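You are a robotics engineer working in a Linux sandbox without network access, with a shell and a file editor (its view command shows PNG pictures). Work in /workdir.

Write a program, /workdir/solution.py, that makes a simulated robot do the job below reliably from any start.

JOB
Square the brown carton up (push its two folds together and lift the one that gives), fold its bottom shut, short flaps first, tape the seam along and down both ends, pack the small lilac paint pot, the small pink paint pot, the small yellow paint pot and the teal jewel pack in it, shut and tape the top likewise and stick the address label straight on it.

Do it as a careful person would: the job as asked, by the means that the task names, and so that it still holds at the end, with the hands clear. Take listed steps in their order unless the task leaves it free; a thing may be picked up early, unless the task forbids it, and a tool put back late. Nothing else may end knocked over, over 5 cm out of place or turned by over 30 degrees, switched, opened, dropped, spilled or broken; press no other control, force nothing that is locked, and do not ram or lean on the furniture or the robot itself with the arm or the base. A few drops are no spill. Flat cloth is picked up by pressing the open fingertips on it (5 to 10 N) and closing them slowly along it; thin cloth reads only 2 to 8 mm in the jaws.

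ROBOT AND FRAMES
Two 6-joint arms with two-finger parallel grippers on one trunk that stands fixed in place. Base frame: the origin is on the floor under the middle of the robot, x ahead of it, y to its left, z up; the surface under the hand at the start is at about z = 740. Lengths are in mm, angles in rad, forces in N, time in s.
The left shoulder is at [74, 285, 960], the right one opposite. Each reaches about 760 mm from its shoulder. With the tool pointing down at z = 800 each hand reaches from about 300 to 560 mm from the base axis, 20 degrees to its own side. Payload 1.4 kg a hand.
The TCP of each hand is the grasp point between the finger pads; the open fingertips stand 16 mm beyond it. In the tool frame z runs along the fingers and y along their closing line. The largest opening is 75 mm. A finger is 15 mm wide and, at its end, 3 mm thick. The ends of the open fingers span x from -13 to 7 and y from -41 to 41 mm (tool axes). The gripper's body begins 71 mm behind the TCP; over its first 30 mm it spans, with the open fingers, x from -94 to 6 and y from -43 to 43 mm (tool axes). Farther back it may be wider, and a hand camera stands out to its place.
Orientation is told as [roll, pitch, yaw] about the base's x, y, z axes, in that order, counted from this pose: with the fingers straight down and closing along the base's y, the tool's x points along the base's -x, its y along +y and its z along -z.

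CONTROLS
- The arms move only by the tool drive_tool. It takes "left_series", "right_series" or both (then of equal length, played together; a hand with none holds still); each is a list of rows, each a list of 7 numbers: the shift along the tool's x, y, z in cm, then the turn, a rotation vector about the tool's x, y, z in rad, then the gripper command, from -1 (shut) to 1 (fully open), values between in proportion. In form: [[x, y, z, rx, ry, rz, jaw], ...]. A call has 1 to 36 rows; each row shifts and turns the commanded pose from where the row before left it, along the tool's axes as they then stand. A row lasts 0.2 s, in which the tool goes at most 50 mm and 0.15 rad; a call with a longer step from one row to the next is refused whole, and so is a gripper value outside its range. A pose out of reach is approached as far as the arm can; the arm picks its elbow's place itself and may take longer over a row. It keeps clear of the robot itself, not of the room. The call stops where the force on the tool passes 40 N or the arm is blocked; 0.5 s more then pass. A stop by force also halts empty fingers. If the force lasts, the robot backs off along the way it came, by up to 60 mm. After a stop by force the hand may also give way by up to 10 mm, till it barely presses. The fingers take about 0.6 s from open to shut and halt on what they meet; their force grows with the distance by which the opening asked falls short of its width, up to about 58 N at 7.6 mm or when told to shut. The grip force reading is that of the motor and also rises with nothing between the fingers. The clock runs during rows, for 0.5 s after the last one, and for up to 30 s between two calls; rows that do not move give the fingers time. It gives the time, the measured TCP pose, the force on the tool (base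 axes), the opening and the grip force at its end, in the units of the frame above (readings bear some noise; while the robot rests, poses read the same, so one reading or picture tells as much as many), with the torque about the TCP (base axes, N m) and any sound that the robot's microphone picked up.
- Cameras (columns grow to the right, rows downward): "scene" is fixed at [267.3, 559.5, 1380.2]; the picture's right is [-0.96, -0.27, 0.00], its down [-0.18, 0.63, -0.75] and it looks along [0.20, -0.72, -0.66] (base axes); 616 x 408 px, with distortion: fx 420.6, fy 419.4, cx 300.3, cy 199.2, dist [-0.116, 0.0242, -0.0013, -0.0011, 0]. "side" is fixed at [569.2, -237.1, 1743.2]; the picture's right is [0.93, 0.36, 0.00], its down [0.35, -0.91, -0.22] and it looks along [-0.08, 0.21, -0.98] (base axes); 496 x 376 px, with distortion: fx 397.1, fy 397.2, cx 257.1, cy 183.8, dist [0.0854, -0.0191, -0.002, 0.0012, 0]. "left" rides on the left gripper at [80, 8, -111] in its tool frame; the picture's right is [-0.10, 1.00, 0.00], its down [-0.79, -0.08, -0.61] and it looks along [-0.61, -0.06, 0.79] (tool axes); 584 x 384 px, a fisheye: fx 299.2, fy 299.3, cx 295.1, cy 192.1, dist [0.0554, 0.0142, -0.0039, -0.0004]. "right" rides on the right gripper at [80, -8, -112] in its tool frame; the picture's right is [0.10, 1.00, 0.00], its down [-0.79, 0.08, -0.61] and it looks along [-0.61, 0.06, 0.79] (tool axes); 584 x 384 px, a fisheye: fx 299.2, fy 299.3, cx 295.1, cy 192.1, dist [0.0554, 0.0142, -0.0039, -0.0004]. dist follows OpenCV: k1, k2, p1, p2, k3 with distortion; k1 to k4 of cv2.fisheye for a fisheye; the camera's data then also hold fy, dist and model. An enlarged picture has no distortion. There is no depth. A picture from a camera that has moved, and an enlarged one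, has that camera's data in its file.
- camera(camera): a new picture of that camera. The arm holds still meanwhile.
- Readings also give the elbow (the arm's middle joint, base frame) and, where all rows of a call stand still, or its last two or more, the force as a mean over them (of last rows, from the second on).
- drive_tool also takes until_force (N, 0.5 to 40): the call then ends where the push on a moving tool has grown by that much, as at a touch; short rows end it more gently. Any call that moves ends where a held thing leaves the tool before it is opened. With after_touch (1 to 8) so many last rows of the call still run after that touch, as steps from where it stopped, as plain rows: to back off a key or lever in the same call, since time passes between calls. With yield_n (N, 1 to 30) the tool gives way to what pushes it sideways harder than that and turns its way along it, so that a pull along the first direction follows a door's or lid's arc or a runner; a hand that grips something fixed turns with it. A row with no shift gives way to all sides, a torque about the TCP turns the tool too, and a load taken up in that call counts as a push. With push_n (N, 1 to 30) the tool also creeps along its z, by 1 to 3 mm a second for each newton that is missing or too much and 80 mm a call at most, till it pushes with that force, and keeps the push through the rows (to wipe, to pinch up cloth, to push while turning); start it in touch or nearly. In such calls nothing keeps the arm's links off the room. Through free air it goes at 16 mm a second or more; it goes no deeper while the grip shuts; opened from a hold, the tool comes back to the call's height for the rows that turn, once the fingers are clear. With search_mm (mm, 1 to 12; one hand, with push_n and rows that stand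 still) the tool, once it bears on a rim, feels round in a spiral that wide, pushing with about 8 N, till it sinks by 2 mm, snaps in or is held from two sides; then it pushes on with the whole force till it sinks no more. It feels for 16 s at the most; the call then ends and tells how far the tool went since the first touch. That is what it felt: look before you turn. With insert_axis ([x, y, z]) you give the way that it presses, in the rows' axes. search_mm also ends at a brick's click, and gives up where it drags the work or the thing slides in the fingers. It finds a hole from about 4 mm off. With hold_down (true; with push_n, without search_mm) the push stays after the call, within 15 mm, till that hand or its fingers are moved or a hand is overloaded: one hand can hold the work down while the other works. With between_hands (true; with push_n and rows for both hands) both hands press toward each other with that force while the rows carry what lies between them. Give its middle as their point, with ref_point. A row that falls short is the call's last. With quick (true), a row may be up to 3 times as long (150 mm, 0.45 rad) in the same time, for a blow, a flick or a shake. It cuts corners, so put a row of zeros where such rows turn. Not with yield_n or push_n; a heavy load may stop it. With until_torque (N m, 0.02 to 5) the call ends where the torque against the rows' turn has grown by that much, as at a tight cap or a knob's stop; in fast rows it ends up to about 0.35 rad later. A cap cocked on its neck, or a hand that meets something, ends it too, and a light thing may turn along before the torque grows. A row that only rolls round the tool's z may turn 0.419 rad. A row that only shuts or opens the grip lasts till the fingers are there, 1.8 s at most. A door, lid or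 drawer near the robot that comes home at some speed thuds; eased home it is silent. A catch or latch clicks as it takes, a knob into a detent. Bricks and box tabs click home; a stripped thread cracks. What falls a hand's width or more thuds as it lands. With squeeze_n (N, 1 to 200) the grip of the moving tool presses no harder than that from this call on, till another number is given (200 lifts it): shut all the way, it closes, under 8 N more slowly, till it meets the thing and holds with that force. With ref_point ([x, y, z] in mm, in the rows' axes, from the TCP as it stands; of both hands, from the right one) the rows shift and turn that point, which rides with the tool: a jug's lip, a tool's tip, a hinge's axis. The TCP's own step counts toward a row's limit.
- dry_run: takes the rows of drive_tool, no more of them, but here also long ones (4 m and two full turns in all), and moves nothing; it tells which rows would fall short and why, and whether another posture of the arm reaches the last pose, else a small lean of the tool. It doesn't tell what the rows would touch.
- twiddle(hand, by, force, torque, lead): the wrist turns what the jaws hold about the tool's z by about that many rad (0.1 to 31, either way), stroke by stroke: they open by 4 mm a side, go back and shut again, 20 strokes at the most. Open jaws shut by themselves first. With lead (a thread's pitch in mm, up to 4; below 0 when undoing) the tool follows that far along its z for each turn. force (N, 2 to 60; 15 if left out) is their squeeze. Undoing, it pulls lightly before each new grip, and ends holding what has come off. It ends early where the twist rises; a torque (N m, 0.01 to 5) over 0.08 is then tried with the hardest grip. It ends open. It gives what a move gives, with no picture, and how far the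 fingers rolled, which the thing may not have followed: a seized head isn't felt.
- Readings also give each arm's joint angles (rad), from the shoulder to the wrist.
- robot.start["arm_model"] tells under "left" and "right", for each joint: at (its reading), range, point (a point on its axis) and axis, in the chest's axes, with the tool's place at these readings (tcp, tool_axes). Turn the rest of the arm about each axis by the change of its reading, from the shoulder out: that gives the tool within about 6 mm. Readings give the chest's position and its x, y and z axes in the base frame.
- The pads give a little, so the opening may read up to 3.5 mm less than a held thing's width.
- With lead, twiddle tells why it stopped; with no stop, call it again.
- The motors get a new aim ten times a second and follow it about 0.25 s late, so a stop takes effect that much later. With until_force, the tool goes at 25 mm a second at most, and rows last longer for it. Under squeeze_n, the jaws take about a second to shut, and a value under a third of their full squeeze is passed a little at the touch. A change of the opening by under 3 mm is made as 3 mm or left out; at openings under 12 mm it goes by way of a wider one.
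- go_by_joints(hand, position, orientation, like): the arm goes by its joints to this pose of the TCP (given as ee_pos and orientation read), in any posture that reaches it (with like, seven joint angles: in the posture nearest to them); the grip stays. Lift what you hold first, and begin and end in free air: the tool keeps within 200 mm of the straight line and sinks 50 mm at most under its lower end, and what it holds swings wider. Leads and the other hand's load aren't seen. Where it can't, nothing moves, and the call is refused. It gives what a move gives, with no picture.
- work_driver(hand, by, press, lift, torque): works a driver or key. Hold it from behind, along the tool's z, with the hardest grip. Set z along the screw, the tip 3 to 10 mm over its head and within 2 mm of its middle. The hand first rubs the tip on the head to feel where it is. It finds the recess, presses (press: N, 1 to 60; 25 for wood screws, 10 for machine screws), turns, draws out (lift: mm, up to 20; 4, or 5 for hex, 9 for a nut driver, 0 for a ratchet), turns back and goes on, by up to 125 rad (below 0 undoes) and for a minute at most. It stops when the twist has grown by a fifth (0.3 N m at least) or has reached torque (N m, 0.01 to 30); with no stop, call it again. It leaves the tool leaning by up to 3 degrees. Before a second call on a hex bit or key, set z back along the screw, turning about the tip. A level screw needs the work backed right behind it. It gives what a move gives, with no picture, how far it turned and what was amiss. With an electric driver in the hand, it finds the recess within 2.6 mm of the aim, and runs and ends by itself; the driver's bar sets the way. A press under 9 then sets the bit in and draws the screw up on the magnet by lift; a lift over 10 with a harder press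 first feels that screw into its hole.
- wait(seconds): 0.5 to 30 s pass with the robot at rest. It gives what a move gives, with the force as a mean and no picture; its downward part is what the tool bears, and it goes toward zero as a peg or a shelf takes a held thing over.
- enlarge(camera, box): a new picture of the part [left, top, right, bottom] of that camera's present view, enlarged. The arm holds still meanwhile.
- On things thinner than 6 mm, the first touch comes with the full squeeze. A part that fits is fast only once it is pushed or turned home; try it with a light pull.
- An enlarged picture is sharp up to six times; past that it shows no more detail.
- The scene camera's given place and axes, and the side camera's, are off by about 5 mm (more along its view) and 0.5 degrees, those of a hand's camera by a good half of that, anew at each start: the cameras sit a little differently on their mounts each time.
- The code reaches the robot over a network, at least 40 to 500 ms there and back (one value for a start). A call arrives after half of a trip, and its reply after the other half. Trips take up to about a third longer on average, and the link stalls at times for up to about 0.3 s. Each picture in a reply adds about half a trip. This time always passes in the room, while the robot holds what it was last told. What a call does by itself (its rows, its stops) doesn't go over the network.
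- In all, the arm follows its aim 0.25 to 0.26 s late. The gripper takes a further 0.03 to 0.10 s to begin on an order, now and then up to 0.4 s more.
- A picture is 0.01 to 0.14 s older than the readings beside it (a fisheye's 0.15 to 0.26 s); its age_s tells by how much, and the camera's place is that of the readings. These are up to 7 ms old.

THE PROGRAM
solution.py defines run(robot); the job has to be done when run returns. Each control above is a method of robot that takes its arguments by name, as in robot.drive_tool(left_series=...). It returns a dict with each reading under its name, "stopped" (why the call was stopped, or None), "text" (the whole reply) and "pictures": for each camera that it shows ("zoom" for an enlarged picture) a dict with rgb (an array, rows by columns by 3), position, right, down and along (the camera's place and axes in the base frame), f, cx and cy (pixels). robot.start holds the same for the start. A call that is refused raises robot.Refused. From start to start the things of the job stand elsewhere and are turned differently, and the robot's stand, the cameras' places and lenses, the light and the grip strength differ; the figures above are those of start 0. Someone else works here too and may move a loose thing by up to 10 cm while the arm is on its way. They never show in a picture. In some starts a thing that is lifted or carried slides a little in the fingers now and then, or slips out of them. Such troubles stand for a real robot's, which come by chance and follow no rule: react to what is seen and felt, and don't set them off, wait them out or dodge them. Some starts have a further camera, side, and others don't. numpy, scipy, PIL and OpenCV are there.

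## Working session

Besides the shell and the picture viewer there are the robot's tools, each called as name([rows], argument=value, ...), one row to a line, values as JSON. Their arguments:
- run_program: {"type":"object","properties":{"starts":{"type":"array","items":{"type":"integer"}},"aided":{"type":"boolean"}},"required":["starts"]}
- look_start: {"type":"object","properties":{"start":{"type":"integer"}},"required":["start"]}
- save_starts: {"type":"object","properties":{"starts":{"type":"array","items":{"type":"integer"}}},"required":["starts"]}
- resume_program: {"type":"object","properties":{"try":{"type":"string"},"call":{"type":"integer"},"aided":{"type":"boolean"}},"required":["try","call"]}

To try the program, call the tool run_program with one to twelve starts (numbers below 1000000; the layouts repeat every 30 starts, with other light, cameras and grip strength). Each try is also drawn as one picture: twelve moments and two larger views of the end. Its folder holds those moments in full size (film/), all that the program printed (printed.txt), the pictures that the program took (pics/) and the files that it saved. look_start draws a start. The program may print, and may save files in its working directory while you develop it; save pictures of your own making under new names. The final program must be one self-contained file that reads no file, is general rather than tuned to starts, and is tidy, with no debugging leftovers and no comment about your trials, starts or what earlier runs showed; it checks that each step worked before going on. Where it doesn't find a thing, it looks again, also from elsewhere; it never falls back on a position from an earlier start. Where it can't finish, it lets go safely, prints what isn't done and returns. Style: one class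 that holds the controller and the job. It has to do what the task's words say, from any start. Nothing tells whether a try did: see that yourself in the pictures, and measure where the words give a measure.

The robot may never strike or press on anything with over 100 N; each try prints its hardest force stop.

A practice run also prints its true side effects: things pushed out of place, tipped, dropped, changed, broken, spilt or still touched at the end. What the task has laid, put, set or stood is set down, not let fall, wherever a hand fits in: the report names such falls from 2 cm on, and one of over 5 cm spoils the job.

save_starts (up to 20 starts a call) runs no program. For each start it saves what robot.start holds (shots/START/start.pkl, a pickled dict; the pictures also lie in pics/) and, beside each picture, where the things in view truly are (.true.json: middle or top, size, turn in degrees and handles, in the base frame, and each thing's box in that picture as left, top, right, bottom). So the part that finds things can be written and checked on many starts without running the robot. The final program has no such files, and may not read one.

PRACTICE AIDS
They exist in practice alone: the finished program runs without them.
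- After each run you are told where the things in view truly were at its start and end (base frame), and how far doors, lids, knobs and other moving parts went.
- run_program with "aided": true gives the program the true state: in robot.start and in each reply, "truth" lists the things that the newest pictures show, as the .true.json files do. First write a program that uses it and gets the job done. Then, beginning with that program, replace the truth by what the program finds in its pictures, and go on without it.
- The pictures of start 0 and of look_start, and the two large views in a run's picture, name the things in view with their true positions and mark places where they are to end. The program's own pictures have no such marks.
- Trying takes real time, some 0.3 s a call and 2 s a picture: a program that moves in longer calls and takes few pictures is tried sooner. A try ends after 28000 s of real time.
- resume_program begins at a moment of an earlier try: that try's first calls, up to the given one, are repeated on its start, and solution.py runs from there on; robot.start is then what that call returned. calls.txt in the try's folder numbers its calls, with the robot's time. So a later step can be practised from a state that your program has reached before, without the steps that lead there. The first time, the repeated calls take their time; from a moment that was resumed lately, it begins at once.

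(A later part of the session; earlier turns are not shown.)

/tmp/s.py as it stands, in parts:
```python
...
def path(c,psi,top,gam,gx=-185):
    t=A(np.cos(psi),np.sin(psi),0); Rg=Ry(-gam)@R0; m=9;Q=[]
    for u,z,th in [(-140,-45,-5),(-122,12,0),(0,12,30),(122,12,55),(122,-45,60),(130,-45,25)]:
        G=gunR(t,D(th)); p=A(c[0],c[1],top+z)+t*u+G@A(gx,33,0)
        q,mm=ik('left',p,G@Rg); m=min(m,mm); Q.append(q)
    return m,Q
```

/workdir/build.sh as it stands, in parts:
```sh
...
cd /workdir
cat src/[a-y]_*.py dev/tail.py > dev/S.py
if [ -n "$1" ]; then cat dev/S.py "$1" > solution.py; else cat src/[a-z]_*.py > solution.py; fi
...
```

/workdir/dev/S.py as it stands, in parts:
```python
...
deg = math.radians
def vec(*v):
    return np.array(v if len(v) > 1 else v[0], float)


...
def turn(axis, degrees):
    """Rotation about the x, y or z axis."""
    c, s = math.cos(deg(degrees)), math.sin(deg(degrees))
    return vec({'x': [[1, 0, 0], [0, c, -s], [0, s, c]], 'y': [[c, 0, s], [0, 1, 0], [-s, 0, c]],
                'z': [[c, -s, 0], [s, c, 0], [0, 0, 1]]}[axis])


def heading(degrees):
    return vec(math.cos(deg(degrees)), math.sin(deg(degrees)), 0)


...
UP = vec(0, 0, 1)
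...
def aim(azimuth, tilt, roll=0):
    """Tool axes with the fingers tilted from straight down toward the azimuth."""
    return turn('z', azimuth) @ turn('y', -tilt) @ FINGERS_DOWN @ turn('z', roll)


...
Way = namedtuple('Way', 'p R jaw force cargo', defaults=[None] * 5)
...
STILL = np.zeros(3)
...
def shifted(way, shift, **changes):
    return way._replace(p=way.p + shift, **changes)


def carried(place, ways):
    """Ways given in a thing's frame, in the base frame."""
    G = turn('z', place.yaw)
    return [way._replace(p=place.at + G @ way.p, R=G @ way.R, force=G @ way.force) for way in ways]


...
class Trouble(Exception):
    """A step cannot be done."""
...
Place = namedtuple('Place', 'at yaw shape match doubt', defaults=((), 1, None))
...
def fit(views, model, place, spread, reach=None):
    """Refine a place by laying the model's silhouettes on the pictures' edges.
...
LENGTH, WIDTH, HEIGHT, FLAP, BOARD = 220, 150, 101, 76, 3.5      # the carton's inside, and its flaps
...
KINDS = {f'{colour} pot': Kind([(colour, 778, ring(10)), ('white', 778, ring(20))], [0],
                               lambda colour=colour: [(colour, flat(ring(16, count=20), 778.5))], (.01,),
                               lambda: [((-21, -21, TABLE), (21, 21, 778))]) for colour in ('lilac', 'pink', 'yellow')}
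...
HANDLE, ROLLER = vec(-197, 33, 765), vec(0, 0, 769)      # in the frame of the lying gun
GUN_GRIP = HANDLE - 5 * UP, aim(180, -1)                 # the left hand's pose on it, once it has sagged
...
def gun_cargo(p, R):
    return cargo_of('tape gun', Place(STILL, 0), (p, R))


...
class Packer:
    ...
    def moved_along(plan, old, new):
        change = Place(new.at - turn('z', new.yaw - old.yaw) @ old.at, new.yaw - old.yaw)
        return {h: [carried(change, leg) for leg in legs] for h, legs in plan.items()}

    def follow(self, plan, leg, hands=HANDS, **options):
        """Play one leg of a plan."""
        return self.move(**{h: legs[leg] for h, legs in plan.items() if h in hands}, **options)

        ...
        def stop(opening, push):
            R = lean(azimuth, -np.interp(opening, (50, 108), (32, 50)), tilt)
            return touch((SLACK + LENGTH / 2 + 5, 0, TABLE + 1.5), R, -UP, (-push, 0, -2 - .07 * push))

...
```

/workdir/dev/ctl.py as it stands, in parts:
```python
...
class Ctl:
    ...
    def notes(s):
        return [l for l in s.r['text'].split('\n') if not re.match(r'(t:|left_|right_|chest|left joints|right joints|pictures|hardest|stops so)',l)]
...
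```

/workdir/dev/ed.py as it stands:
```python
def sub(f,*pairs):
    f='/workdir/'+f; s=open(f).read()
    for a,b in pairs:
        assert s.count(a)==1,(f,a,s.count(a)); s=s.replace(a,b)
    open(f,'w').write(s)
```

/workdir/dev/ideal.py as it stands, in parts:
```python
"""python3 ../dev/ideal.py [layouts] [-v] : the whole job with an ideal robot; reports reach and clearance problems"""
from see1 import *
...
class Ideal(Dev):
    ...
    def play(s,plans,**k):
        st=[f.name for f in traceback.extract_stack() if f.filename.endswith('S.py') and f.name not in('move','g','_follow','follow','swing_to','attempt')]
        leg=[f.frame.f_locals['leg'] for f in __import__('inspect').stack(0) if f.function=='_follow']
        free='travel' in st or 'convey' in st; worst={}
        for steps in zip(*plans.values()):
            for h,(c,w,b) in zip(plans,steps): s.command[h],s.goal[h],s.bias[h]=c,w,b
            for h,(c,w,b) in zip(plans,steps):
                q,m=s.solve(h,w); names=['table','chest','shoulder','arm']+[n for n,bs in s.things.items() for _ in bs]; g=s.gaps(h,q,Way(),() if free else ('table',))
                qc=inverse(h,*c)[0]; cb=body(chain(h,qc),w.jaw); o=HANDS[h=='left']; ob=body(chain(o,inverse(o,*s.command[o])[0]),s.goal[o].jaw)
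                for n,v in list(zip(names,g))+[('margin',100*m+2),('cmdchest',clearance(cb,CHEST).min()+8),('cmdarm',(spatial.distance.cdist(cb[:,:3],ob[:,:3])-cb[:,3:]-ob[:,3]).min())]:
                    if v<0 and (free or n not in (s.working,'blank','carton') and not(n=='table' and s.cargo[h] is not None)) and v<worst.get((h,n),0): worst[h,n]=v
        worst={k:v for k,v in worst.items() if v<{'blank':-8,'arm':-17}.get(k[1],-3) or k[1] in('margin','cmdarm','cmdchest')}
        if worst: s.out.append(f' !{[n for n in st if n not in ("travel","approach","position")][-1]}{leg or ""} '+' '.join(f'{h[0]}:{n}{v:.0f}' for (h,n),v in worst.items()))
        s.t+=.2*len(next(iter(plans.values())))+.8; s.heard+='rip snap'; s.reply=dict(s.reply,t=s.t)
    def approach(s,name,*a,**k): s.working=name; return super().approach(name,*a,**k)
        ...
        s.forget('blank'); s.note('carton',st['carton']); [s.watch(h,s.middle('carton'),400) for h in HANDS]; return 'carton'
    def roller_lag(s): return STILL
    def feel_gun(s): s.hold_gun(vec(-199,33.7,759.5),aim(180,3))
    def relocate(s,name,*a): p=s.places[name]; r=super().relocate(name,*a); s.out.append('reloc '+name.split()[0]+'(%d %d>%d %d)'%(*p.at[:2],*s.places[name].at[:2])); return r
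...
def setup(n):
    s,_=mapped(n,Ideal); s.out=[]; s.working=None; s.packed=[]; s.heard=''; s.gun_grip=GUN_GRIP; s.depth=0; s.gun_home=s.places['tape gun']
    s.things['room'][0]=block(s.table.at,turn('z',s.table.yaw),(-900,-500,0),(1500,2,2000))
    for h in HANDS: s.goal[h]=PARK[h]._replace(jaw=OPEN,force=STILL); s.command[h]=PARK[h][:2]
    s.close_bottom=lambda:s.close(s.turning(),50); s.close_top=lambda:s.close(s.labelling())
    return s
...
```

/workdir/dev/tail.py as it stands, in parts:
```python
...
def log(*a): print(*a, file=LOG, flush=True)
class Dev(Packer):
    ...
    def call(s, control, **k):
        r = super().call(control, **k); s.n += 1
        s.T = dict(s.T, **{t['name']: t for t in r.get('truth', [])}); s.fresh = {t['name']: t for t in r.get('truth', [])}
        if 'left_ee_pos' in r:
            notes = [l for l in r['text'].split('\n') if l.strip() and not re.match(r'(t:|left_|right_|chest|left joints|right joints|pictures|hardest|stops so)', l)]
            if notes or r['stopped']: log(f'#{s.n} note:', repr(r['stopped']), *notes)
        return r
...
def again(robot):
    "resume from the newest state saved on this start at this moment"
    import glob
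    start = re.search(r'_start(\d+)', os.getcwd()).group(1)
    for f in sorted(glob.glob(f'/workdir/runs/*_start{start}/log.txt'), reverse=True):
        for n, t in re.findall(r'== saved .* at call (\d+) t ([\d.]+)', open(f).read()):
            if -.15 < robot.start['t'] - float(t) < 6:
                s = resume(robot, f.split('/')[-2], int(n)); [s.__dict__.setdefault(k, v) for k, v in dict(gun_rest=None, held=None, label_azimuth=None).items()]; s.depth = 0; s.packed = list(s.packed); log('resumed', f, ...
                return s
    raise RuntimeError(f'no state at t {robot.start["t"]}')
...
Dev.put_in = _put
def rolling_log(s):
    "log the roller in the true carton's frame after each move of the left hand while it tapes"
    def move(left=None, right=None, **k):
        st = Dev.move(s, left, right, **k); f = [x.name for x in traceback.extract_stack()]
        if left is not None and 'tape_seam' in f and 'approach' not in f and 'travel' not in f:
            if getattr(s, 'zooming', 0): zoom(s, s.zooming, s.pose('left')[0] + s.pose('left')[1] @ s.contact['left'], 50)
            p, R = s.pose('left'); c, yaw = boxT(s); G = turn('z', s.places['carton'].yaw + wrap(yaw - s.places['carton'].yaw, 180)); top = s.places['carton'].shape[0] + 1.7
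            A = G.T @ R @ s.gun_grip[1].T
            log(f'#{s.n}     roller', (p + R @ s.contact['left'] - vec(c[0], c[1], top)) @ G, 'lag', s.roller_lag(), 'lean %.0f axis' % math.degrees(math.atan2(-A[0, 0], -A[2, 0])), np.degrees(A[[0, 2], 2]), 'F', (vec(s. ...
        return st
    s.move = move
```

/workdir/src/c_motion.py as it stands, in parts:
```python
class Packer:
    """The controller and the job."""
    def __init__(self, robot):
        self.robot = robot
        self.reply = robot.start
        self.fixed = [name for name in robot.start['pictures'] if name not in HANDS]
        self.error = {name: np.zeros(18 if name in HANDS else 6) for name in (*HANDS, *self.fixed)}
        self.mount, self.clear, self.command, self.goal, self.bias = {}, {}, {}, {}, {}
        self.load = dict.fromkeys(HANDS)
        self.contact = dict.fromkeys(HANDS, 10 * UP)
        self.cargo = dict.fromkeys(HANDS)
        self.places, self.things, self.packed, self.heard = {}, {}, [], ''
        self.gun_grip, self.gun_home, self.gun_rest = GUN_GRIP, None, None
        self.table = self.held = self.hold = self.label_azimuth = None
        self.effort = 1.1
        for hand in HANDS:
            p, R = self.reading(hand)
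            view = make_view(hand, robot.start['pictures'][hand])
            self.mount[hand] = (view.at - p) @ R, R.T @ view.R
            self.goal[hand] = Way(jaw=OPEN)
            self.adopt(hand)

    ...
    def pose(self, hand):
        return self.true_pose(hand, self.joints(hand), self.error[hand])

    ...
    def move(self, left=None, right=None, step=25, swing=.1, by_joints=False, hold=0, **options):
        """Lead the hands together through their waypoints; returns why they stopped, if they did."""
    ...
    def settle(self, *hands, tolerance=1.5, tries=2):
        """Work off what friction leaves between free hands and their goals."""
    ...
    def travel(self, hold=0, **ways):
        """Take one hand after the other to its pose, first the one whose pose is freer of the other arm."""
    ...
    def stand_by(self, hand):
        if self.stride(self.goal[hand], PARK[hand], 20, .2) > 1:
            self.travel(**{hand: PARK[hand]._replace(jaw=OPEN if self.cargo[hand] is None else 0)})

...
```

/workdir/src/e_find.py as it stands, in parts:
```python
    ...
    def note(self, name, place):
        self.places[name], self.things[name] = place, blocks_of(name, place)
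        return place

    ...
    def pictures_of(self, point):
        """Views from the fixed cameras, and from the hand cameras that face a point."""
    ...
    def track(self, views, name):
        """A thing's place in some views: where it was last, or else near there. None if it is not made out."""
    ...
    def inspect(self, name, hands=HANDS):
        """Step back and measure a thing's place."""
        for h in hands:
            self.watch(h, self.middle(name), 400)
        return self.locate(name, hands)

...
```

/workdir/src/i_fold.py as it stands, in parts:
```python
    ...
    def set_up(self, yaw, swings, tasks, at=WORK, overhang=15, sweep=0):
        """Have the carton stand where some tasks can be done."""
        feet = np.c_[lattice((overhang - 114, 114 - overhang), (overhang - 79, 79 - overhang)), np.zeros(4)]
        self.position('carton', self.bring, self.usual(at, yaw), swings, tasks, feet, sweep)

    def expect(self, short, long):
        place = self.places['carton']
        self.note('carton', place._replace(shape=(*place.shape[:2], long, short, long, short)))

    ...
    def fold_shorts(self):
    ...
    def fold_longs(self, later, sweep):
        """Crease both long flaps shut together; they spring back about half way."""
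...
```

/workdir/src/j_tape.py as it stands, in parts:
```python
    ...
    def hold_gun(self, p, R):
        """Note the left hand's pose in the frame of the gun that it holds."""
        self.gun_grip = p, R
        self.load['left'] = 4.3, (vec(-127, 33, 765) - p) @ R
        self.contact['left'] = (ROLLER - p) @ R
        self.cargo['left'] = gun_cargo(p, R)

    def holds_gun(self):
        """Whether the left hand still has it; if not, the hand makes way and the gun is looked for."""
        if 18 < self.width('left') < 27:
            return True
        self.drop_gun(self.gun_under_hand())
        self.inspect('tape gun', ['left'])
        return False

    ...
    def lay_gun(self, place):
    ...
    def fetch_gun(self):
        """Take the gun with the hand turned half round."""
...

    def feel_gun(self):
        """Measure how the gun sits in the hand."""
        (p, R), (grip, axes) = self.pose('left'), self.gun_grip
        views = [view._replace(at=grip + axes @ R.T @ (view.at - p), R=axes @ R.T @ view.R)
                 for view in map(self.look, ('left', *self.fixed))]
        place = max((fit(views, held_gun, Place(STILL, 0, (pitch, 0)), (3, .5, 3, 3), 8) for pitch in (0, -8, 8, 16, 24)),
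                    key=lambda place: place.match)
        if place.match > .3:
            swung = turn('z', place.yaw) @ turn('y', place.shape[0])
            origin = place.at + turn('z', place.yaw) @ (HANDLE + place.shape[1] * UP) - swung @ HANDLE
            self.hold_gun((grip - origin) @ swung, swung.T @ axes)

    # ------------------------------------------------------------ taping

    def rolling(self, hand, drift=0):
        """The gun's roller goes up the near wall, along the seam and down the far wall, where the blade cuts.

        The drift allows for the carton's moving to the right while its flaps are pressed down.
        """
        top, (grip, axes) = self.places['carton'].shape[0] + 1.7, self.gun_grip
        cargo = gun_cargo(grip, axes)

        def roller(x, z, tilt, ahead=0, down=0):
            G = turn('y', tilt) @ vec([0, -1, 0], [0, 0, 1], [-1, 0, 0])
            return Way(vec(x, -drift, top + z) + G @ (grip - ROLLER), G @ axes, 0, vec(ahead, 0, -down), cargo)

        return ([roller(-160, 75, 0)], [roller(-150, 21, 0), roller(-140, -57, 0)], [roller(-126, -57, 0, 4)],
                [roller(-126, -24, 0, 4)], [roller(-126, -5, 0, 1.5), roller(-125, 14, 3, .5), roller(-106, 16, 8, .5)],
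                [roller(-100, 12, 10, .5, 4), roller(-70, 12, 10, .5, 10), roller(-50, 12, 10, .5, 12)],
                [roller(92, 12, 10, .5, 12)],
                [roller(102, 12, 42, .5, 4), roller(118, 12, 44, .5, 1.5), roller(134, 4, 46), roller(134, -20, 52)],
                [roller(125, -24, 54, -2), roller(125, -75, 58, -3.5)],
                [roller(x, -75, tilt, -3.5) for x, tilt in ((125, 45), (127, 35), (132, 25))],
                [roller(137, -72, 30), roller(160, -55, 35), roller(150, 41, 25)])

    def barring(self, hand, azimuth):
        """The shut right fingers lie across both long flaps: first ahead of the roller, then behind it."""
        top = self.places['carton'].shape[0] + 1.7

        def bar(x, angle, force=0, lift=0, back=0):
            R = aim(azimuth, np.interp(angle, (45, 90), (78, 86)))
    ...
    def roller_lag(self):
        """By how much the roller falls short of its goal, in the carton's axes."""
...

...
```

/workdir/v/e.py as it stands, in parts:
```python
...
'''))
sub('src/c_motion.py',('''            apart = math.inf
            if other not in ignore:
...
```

```bash
cd /workdir; cat src/m_job.py src/i_fold.py; grep -h "leg 6 l" runs/07[79]*/log.txt runs/080*/log.txt | cut -c1-70
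```

```text
    # ------------------------------------------------------------ the whole job

    def prepare(self):
        """Calibrate the arms and cameras, and find everything."""
        if self.table is None or not self.places:
            self.begin()
            shots = self.survey()
            self.swing_to(**PARK)
            self.calibrate(shots)
            self.map_table(shots)
        for name in ('blank', 'tape gun', 'label', *GOODS):
            if name not in self.places:
                self.seek(name)
        self.gun_home = self.places['tape gun']

    def withdraw(self):
        """Stop pressing, set down what the hands hold, and take them clear."""
        self.move(**dict.fromkeys(HANDS, Way(force=STILL)), hold=2)
        if self.cargo['left'] is not None:
            self.stand_by('right')
            self.lay_gun(self.gun_rest or self.gun_home)
        if self.held:
            self.set_down()
        for h in HANDS:
            self.stand_by(h)

    def work(self):
        """Do the steps in turn; after a setback, withdraw and take the step up again where it stands."""
        steps = {'find the things': self.prepare,
                 'square the carton up': self.erect,
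                 'shut and tape the bottom': lambda: self.close(self.turning(), 50),
                 'turn the carton over': self.flip,
                 'pack the goods': self.pack,
                 'shut and tape the top': lambda: self.close(self.labelling()),
                 'stick the label on': self.stick_label,
                 'put the tape gun back': self.return_gun}
        undone = []
        for what, step in steps.items():
            if undone and (step != self.return_gun or self.gun_rest is None) or not self.persist(what, step):
                undone.append(what)
        self.persist('take the hands clear', self.withdraw)
        print('Not done: ' + ', '.join(undone) if undone else 'The parcel is packed, taped and labelled.')

    def persist(self, what, step, tries=3):
        for attempt in range(tries):
            try:
                if attempt:
                    self.withdraw()
                step()
                return True
            except (Trouble, self.robot.Refused) as trouble:
                print(f'Trying to {what}: {trouble}')
        return False
    # ------------------------------------------------------------ moving the carton and folding its flaps

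    @staticmethod
    def pinches(out, ahead):
        """Tool axes for a fingertip on a wall that faces out, the handiest first. Its back edge would slip."""
        styles = itertools.product(range(-90, 91, 10), (0, 25, -25, 40, -40, 50, -50, 65, -65), range(-15, 91, 15))
        styles = sorted(styles, key=lambda style: abs(style[0]) + abs(style[1]) + abs(style[2] - 30))
        return [R for swing, sideways, tilt in styles for R in [lean(ahead + swing, sideways, tilt)] if out @ R[:, 0] < -.08 and beside(R, out)]

    def sliding(self, hand, end, out, R):
        now = self.places['carton']
        way = touch(out * (113.5, 78.5, 0) + UP * min(now.shape[0] - 28, 840), R, -out, -4.5 * out)
        ways, away = towed(way, now, end, .4 + .2 * len(self.packed)), turn('z', end.yaw - now.yaw) @ out
        return ([shifted(way, 45 * out + 15 * UP, force=STILL)], [shifted(way, 12 * out, force=STILL)], [way], ways,
                [shifted(ways[-1], gap * away, force=STILL) for gap in (0, 40)])

    def stage(self, station):
        """How far toward a place the carton can be slid with one pinch, and the task of doing so."""
        now, best, least = self.places['carton'], None, -15
        for share in vec(1, .8, .65, .5, .35, .2) * min(1, 60 / abs(station.yaw - now.yaw + 1e-6)):
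            end = now._replace(at=now.at + (station.at - now.at) * share, yaw=now.yaw + (station.yaw - now.yaw) * share)
            yaw = (now.yaw + end.yaw) / 2
            for wall in sorted(range(-180, 181, 90), key=lambda wall: abs(wall + yaw - 90))[:2]:
                task = {h: (self.sliding, [(end, out, R) for R in self.pinches(out, bearing((now.at + end.at) / 2 - BASE[h]) - yaw)])
                        for h in HANDS for out in [SIDE[h] * heading(wall)]}
                value = self.rehearse('carton', now, [task], GOODS, least + 3)[0]
                if value > least + 3:
                    best, least = (share, end, task), value
                if least > 6:
                    return best
        if best is None:
            raise Trouble('the hands cannot get at the carton')
        return best

    def bring(self, station):
        """Pinch the carton between a fingertip of each hand and slide it to its place, in stages if need be."""
        for _ in range(5):
            share, end, task = self.stage(station)
            self.clear_for('carton', task)
            plan = self.approach('carton', task)
            self.follow(plan, 1, step=15)
            self.settle(*HANDS, tries=1)
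            self.follow(plan, 2, step=4, hold=2)
            self.follow(plan, 3, step=9, swing=.05, hold=2)
            self.follow(plan, 4, step=12)
            self.note('carton', end)
            self.locate('carton')
            if share == 1:
                return

    def usual(self, at, yaw):
        """A place for the carton, moved to the right where the table leaves the tape gun little room."""
        return Place(vec(*at, 0) - vec(0, .35, 0) * max(145 - self.inset(vec(400, 300, 0)), 0), yaw)

    def set_up(self, yaw, swings, tasks, at=WORK, overhang=15, sweep=0):
        """Have the carton stand where some tasks can be done."""
        feet = np.c_[lattice((overhang - 114, 114 - overhang), (overhang - 79, 79 - overhang)), np.zeros(4)]
        self.position('carton', self.bring, self.usual(at, yaw), swings, tasks, feet, sweep)

    def expect(self, short, long):
        place = self.places['carton']
        self.note('carton', place._replace(shape=(*place.shape[:2], long, short, long, short)))

    def tucking(self, hand, swing):
        """A fingertip takes a short flap over and on down, so that it springs back no higher than level."""
        side, rim = SIDE[hand], self.places['carton'].shape[0]

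        def push(angle, force=0, gap=0, tilt=86):
            out, on = hinged(vec(-side, 0, 0), angle)
            R = aim(90 + 90 * side + swing * np.interp(angle, (20, 70), (1, .3)),
                    np.interp(angle, (0, 35, 90, 120, 150), (tilt, 55, 50, 32, 15)))
            return touch(vec(111.8 * side, 0, rim - 4) + 60 * out - (2 + gap) * on, R, on, force * on)

        return ([shifted(push(0, gap=40), 15 * UP)], [push(0, gap=10)],
                [push(a, min(5, 2 + a / 8)) for a in (0, 18, 35, 55, 75, 90, 105, 120, 135, 150)],
                [push(a) for a in (135, 120, 105, 90, 60)] + [shifted(push(0, gap=25, tilt=50), 30 * UP)])

    def fold_shorts(self):
        task = {h: (self.tucking, [(swing * SIDE[h],) for swing in (12, 18, 24)]) for h in HANDS}
        self.set_up(90, (0, -5, 5, -10, 10, 15), [task])
        for _ in range(3):
            plan = self.approach('carton', task)
            self.follow(plan, 1, step=15)
            self.settle(*HANDS, tries=1)
            self.follow(plan, 2, step=8, hold=10)
            behind = max((self.goal[h].p - self.pose(h)[0]) @ unit(plan[h][2][-1].force) for h in HANDS)
            self.follow(plan, 3, step=14)
            self.expect(90, 0)
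            self.locate('carton')
            if behind < 8:
                return
        raise Trouble('the short flaps do not go down')

    def edging(self, hand, azimuth, tilt):
        """Level fingers bear on a long flap's edge and draw it over."""
        side, rim = SIDE[hand], self.places['carton'].shape[0]

        def edge(angle):
            out, on = hinged(vec(0, -side, 0), angle)
            R = aim(azimuth, np.interp(angle, (0, 50, 90), (tilt, min(tilt, 86), 78)))
            point = vec(15 * side, 77 * side, rim) + FLAP * out - on * 1.7 * min(angle / 30, 1)
            return Way(point - R @ vec(7, 0, 3), R, 0, on * 7.5 * min(1, angle / 8) - out * np.interp(angle, (0, 20, 70), (11, 9, 0)))

        first, last = edge(0), edge(90)
        return ([shifted(first, 48 * UP, force=STILL)], [shifted(first, 9 * UP, force=STILL)], [first],
                [edge(a) for a in (8, 16, 26, 38, 50, 62, 76, 90)],
                [shifted(last, shift, force=STILL) for shift in (20 * UP, 75 * UP, vec(0, 70 * side, 95))])

    def fold_longs(self, later, sweep):
        """Crease both long flaps shut together; they spring back about half way."""
        task = {h: (self.edging, [(azimuth, tilt) for tilt in (92, 86) for azimuth in azimuths])
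                for h, azimuths in zip(HANDS, ((-90, -78, -102, -66), (66, 59, 53)))}
        self.set_up(28, range(-12, 19, 6), [task, *later], sweep=sweep)
        for _ in range(2):
            plan = self.approach('carton', task)
            self.follow(plan, 1, step=15, hold=1)
            self.settle(*HANDS)
            self.follow(plan, 2, hold=1)
            self.follow(plan, 3, step=6, hold=10)
            self.follow(plan, 4, step=14)
            self.expect(90, 47)
            views, place = self.pictures_of(self.middle('carton')), self.places['carton']
            starts = [place._replace(shape=(*place.shape[:2], right, 90, left, 90)) for right in (47, 5) for left in (47, 5)]
            self.note('carton', max((fit(views, standing_carton, start, (6, *KINDS['carton'].spread)) for start in starts),
                                    key=lambda place: place.match))
            if min(self.inspect('carton').shape[2::2]) > 30:
                return
        raise Trouble('the long flaps do not fold')


#319   leg 6 l err [-2. -6. -0.] F [-4. -0.  7.] w22 
#398   leg 6 l err [-2. -2. -2.] F [-5.  0.  7.] w22 
#293   leg 6 l err [-2. -0. -1.] F [-5.  0.  7.] w22 
#337   leg 6 l err [-1.  1. -1.] F [-4. -0.  6.] w22 
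#363   leg 6 l err [-2. -1. -1.] F [-4.  1.  6.] w22 
#833   leg 6 l err [-4. -0. -0.] F [-4.  0.  8.] w22 
#337   leg 6 l err [-2. -6.  0.] F [-4.  0.  7.] w22 
```

```bash
cd /workdir; cp src/j_tape.py x/j_tape_old.py; python3 - <<'E'
import sys; sys.path.insert(0,'dev')
from ed import sub
s=open('src/j_tape.py').read()
a=s.index('    def feel_gun(self):')
new='''    def feel_gun(self):
        """Measure how the gun sits in the hand; the scene camera has the last word on where its roller is."""
        (p, R), (grip, axes) = self.pose('left'), self.gun_grip
        views = [view._replace(at=grip + axes @ R.T @ (view.at - p), R=axes @ R.T @ view.R)
                 for view in map(self.look, ('left', 'scene'))]
        place = max((fit(views, held_gun, Place(STILL, 0, (pitch, 0)), (4, .5, 3, 3), 8) for pitch in (0, -8, 8, 16, 24)),
                    key=lambda place: place.match - .004 * abs(place.shape[0]))
        place = fit(views, held_gun, place, (3, .5, 3, 3), 6)
        if place.match > .3:
            place = fit(views[1:], held_gun, place, (1, .7, 3, 3), 8)
            swung = turn('z', place.yaw) @ turn('y', place.shape[0])
            origin = place.at + turn('z', place.yaw) @ (HANDLE + place.shape[1] * UP) - swung @ HANDLE
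            self.hold_gun((grip - origin) @ swung, swung.T @ axes)

    # ------------------------------------------------------------ taping
    # The tape sticks only where the roller presses on the seam. It is heard to rip off the roll as it is laid,
    # and to snap where the strip parts.

    def roller(self, x, z, tilt, ahead=0, down=0):
        """The way that has the roller's middle at x along the seam and z above it, the gun leaning ahead by the tilt."""
        grip, axes = self.gun_grip
        G = turn('y', tilt) @ vec([0, -1, 0], [0, 0, 1], [-1, 0, 0])
        middle = vec(x, 0, self.places['carton'].shape[0] + 1.7 + z)
        return Way(middle + G @ (grip - ROLLER), G @ axes, 0, vec(ahead, 0, -down))

    def rolling(self, hand, drift=0):
        """The gun's start and its farthest poses; the drift allows for the carton's giving way to the right."""
        stops = ((-160, 75, 0), (-150, 21, 20), (-143, -58, 18), (-126, -58, 8), (-104, 12, 12), (100, 12, 46), (134, 6, 56),
                 (125, -70, 58), (132, -70, 25), (154, -70, 30), (154, 50, 30))
        cargo = gun_cargo(*self.gun_grip)
        first, *rest = (shifted(self.roller(*stop), vec(0, -drift, 0), cargo=cargo) for stop in stops)
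        return [first], rest

    def barring(self, hand, azimuth):
        """The shut right fingers lie across both long flaps: first ahead of the roller, then behind it."""
        top = self.places['carton'].shape[0] + 1.7

        def bar(x, angle, force=0, lift=0, back=0):
            R = aim(azimuth, np.interp(angle, (45, 90), (78, 86)))
            across = np.interp(angle, (45, 90), (37, 25)) / math.sin(deg(azimuth)) - back
            point = vec(x, 0, top + FLAP * math.cos(deg(angle)) + lift) + across * heading(azimuth)
            return Way(point - R @ vec(7, 0, 16), R, 0, -force * UP)

        def leave(x):
            return [bar(x, 90), bar(x, 90, lift=20), bar(x, 90, lift=45, back=90)]

        return ([bar(48, 45, lift=55)], [bar(48, 45, lift=18)], [bar(48, a, np.interp(a, (45, 90), (3, 18))) for a in (45, 58, 68, 78, 90)],
                leave(48), [bar(-30, 90, lift=45, back=90), bar(-30, 90, lift=22), bar(-30, 90, 18)], leave(-30))

    def taping(self, drift=10):
        return {'left': (self.rolling, [(drift,)]), 'right': (self.barring, [(73,), (68,), (64,), (81,)])}

    def roller_at(self):
        """Where the roller is: along the seam, to its left and above it."""
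        p, R = self.pose('left')
        return (p + R @ self.contact['left'] - self.seam.at) @ turn('z', self.seam.yaw) - (self.places['carton'].shape[0] + 1.7) * UP

    def correct_seam(self, shift):
        self.seam = self.seam._replace(at=self.seam.at + turn('z', self.seam.yaw) @ shift)

    def roll(self, *stops, lays=False, step=5, **options):
        """Take the roller through some stops, steering it toward the seam; returns whether it laid tape."""
        rips, self.stop = self.heard.count('rip'), stops[-1]
        ways = [shifted(self.roller(*stop), vec(0, self.steer, 0)) for stop in stops]
        if self.move(left=carried(self.seam, ways), step=step, **options):
            raise Trouble('the tape gun is held up')
        self.steer = np.clip(self.steer - .5 * self.roller_at()[1], -7, 7)
        laid = self.heard.count('rip') > rips
        if lays and (not laid or 'snap' in self.heard):
            raise Trouble('the tape does not stick all along')
        return laid

    def round_edge(self, stops, sense):
        """Take the roller up (1) or down (-1) round an edge of the carton, and see that it gets there."""
        self.roll(*stops, step=6, hold=2)
        x, z, tilt = stops[-1][:3]
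        for more in np.arange(1, 8) * .8:
            if (z - self.roller_at()[2]) * sense < 7:
                return
            self.roll((x, z, tilt, .5 + .7 * more * (sense < 0), -sense * more), hold=2)
        raise Trouble('the roller does not get round the edge')

    def tape_near_end(self, press):
        """Start the tape low on the near wall, and roll it up and on to the flaps."""
        self.roll((-150, 21, 20), (-143, -58, 18), step=18)
        self.settle('left')
        self.heard = ''
        taken = self.roll((-131, -58, 11, 1), (-126, -58, 8, press), hold=3)
        if not self.roll((-126, -26, 13, press)) and not taken:
            raise Trouble('the tape does not take')
        self.heard = ''
        for z in range(-20, 11, 5):
            laid, at = self.roll((-126, z, min(20, 24 + z * .4), press)), self.roller_at()
            if at[2] > (-28 if laid else -11):
                break
        if at[0] < -119:
            self.correct_seam(vec(max(at[0] + 125.5, -6), 0, 0))
        self.round_edge([(-127, z, 20, 1), (-125, 14, 18, .5), (-107, 16, 14, .5)], 1)
        self.roll((-105, 12, 12, .5, 4), (-104, 12, 12, .5, 10), (-50, 12, 12, .5, 12), lays=True)

    def tape_top(self):
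        for x, tilt in ((-8, 22), (34, 36), (76, 46)):
            self.roll((x, 12, tilt, .5, 12), step=8, lays=True)

    def tape_far_end(self, press):
        """Roll the tape over the far edge and down the wall, then tip the gun back till its blade cuts."""
        for x in range(92, 130, 4):
            self.roll((x, 12, 46, .5, 9))
            if self.roller_at()[0] > 97:
                break
        self.correct_seam(UP * np.clip(self.roller_at()[2] - 11, -8, 8))
        for z in (-13, -19, -25):
            self.round_edge([(104, 12, 48, .5, 1.5), (118, 13, 52, .5, .5), (135, 6, 56)] * (z == -13) + [(135, z, 58)], -1)
            self.settle('left')
            self.roll((125, z, 58, -press), hold=3)
            if self.roller_at()[0] > 120:
                break
        self.roll((125, -36, 58, -press))
        self.roll((125, -70, 58, -press), lays=True)
        if self.roller_at()[2] > -44:
            raise Trouble('the roller does not get down the wall')
        for force in press * vec(1, 1.25, 1.5):
            self.roll(*((x, -70, tilt, -force) for x, tilt in ((125, 45), (127, 35), (132, 25))), hold=2)
            if 'snap' in self.heard:
                return

    def lift_gun(self):
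        x, z, tilt = self.stop[:3]
        out = x + np.sign(x) * 22 * (z < 0)
        stops = (x, z, tilt), (out, z, 20 if x < 0 else 30), (out, 50, 20 if x < 0 else 30)
        self.move(left=carried(self.seam, [self.roller(*stop) for stop in stops]), step=10)

    def tape_seam(self, aside, press):
        """One run of the gun, so far to the left of where the seam is seen."""
        self.stand_by('right')
        self.travel(hold=4, left=carried(self.places['carton'], self.rolling('left')[0])[0])
        if not self.holds_gun():
            raise Trouble('the tape gun has slipped out')
        self.feel_gun()
        plan, place = self.approach('carton', self.taping(0)), self.places['carton']
        self.follow(plan, 1, ['right'], step=15)
        self.settle('right', tries=1)
        self.follow(plan, 2, ['right'], step=7, hold=4)
        self.expect(90, 90)
        self.seam = self.note('carton', self.track(self.pictures_of(self.middle('carton')), 'carton') or self.places['carton'])
        bar, self.steer = self.moved_along(plan, place, self.seam)['right'], 0
        self.correct_seam(vec(0, aside, 0))
        retreat = bar[2][::-1] + bar[1] + bar[0]
        try:
            self.tape_near_end(press)
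            self.move(right=bar[3], step=15)
            retreat = bar[3][-1]
            self.tape_top()
            self.move(right=bar[4], step=12, hold=1)
            retreat = bar[5]
            self.tape_far_end(press)
        finally:
            self.lift_gun()
            self.move(right=retreat, step=12)

    def tape(self):
        """Run the gun over the seam until a strip lies on it from end to end."""
        for aside, press in ((0, 6.5), (-6, 7.5), (7, 7.5), (-12, 8), (13, 8)):
            if self.cargo['left'] is None:
                self.set_up(28, range(-12, 19, 6), [self.taping()])
                self.fetch_gun()
            try:
                return self.tape_seam(aside, press)
            except Trouble as trouble:
                print(f'Taping once more: {trouble}')
                self.stand_by('right')
                self.read_flaps(47, 90)
        raise Trouble('the tape does not stick')

    def close(self, later, sweep=0):
        """Fold and tape the end that is up, at a place that also suits the task that follows."""
        rim = round(self.places['carton'].shape[0])
        if max(self.places['carton'].shape[2::2]) < 30:
            self.fold_shorts()
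        if min(self.places['carton'].shape[2::2]) < 30:
            self.fold_longs([self.taping(), later], sweep)
        if self.taped != rim:
            self.tape()
            self.taped = rim
        if self.cargo['left'] is not None:
            self.stand_by('right')
            self.lay_gun(self.gun_rest)
        if min(self.inspect('carton').shape[2::2]) < 75:
            self.taped = None
            raise Trouble('the taped flaps have come up again')

'''
open('src/j_tape.py','w').write(s[:a]+new)
sub('src/i_fold.py',("""            self.expect(90, 47)
            views, place = self.pictures_of(self.middle('carton')), self.places['carton']
            starts = [place._replace(shape=(*place.shape[:2], right, 90, left, 90)) for right in (47, 5) for left in (47, 5)]
            self.note('carton', max((fit(views, standing_carton, start, (6, *KINDS['carton'].spread)) for start in starts),
                                    key=lambda place: place.match))
""","""            self.read_flaps(47, 5)
"""),("""    def tucking(self""",'''    def read_flaps(self, *angles):
        """See at which of some angles each long flap stands."""
        views, place = self.pictures_of(self.middle('carton')), self.places['carton']
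        starts = [place._replace(shape=(*place.shape[:2], right, 90, left, 90)) for right in angles for left in angles]
        self.note('carton', max((fit(views, standing_carton, start, (6, *KINDS['carton'].spread)) for start in starts),
                                key=lambda place: place.match))

    def tucking(self'''))
sub('src/c_motion.py',("self.table = self.held = self.hold = self.label_azimuth = None","self.table = self.held = self.hold = self.label_azimuth = None\n        self.seam, self.stop, self.steer, self.taped = None, None, 0, None"))
sub('dev/tail.py',("label_azimuth=None)","label_azimuth=None, taped=None)"),
("def rolling_log(s):",'''def _roll(s, *stops, **k):
    h = len(s.heard)
    try: return Packer.roll(s, *stops, **k)
    finally:
        A = turn('z', s.seam.yaw).T @ s.pose('left')[1] @ s.gun_grip[1].T
        if s.verbose is not None: log(f'#{s.n}     roll', vec(stops[-1]), 'at', s.roller_at().round(), 'lean %.0f' % math.degrees(math.atan2(-A[0, 0], -A[2, 0])), s.heard[h:].replace('heard: ', ''))
Dev.roll = _roll
def _seam(s, *a, f=Dev.tape_seam):
    try: f(s, *a)
    except Trouble as e: log('!! tape pass failed:', e); raise
Dev.tape_seam = _seam
def rolling_log(s):'''),
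("if notes or r['stopped']: log","if (notes or r['stopped']) and not (len(notes) == 1 and 'rip' in notes[0]): log"))
sub('dev/ideal.py',("    def roller_lag(s): return STILL\n",""),("s.heard+='rip snap'","s.heard+='rip'+'snap'*(getattr(s,'stop',None) is not None and tuple(s.stop[:3])==(132,-70,25))"),("s.gun_grip=GUN_GRIP;","s.gun_grip=GUN_GRIP; s.taped=s.stop=None;"))
E
./build.sh x/e2.py; cd v; OMP_NUM_THREADS=1 python3 ../dev/ideal.py 5 24 2>&1 | cut -c1-700; grep -n "def note" -A8 ../src/e_find.py
```

```text
== 5: sim 1191 cpu 31: erect(425 31 95°)14 cpu11; reloc yellow(341 -266>360 -320); reloc pink(471 -241>420 -420); reloc jewel(259 -111>320 -420); horts(400 20 90°)14; longs(400 20 28°)14; 0.8;  !fold_longs[4] l:cmdarm-1 r:cmdarm-1; h_gun(383 465 70°)14; pack(380 -40 35°)14; pack(380 -40 52°)14; 0.4; 0.9; horts(400 20 90°)14; longs(400 20 28°)14; 0.8;  !fold_longs[4] l:cmdarm-0 r:cmdarm-0
== 24: sim 1072 cpu 18: horts(400 20 90°)14; longs(400 20 28°)14; 0.8; h_gun(408 465 70°)14; pack(380 -15 35°)14; pack(380 -15 52°)14; 0.4; 0.3; 0.8; horts(400 20 90°)14; longs(400 20 28°)14; 0.8
8:    def note(self, name, place):
9-        self.places[name], self.things[name] = place, blocks_of(name, place)
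10-        return place
11-
12-    def forget(self, name):
13-        self.things.pop(name, None)
14-        return self.places.pop(name)
15-
16-    def search(self, views, name, allowed=True):
```

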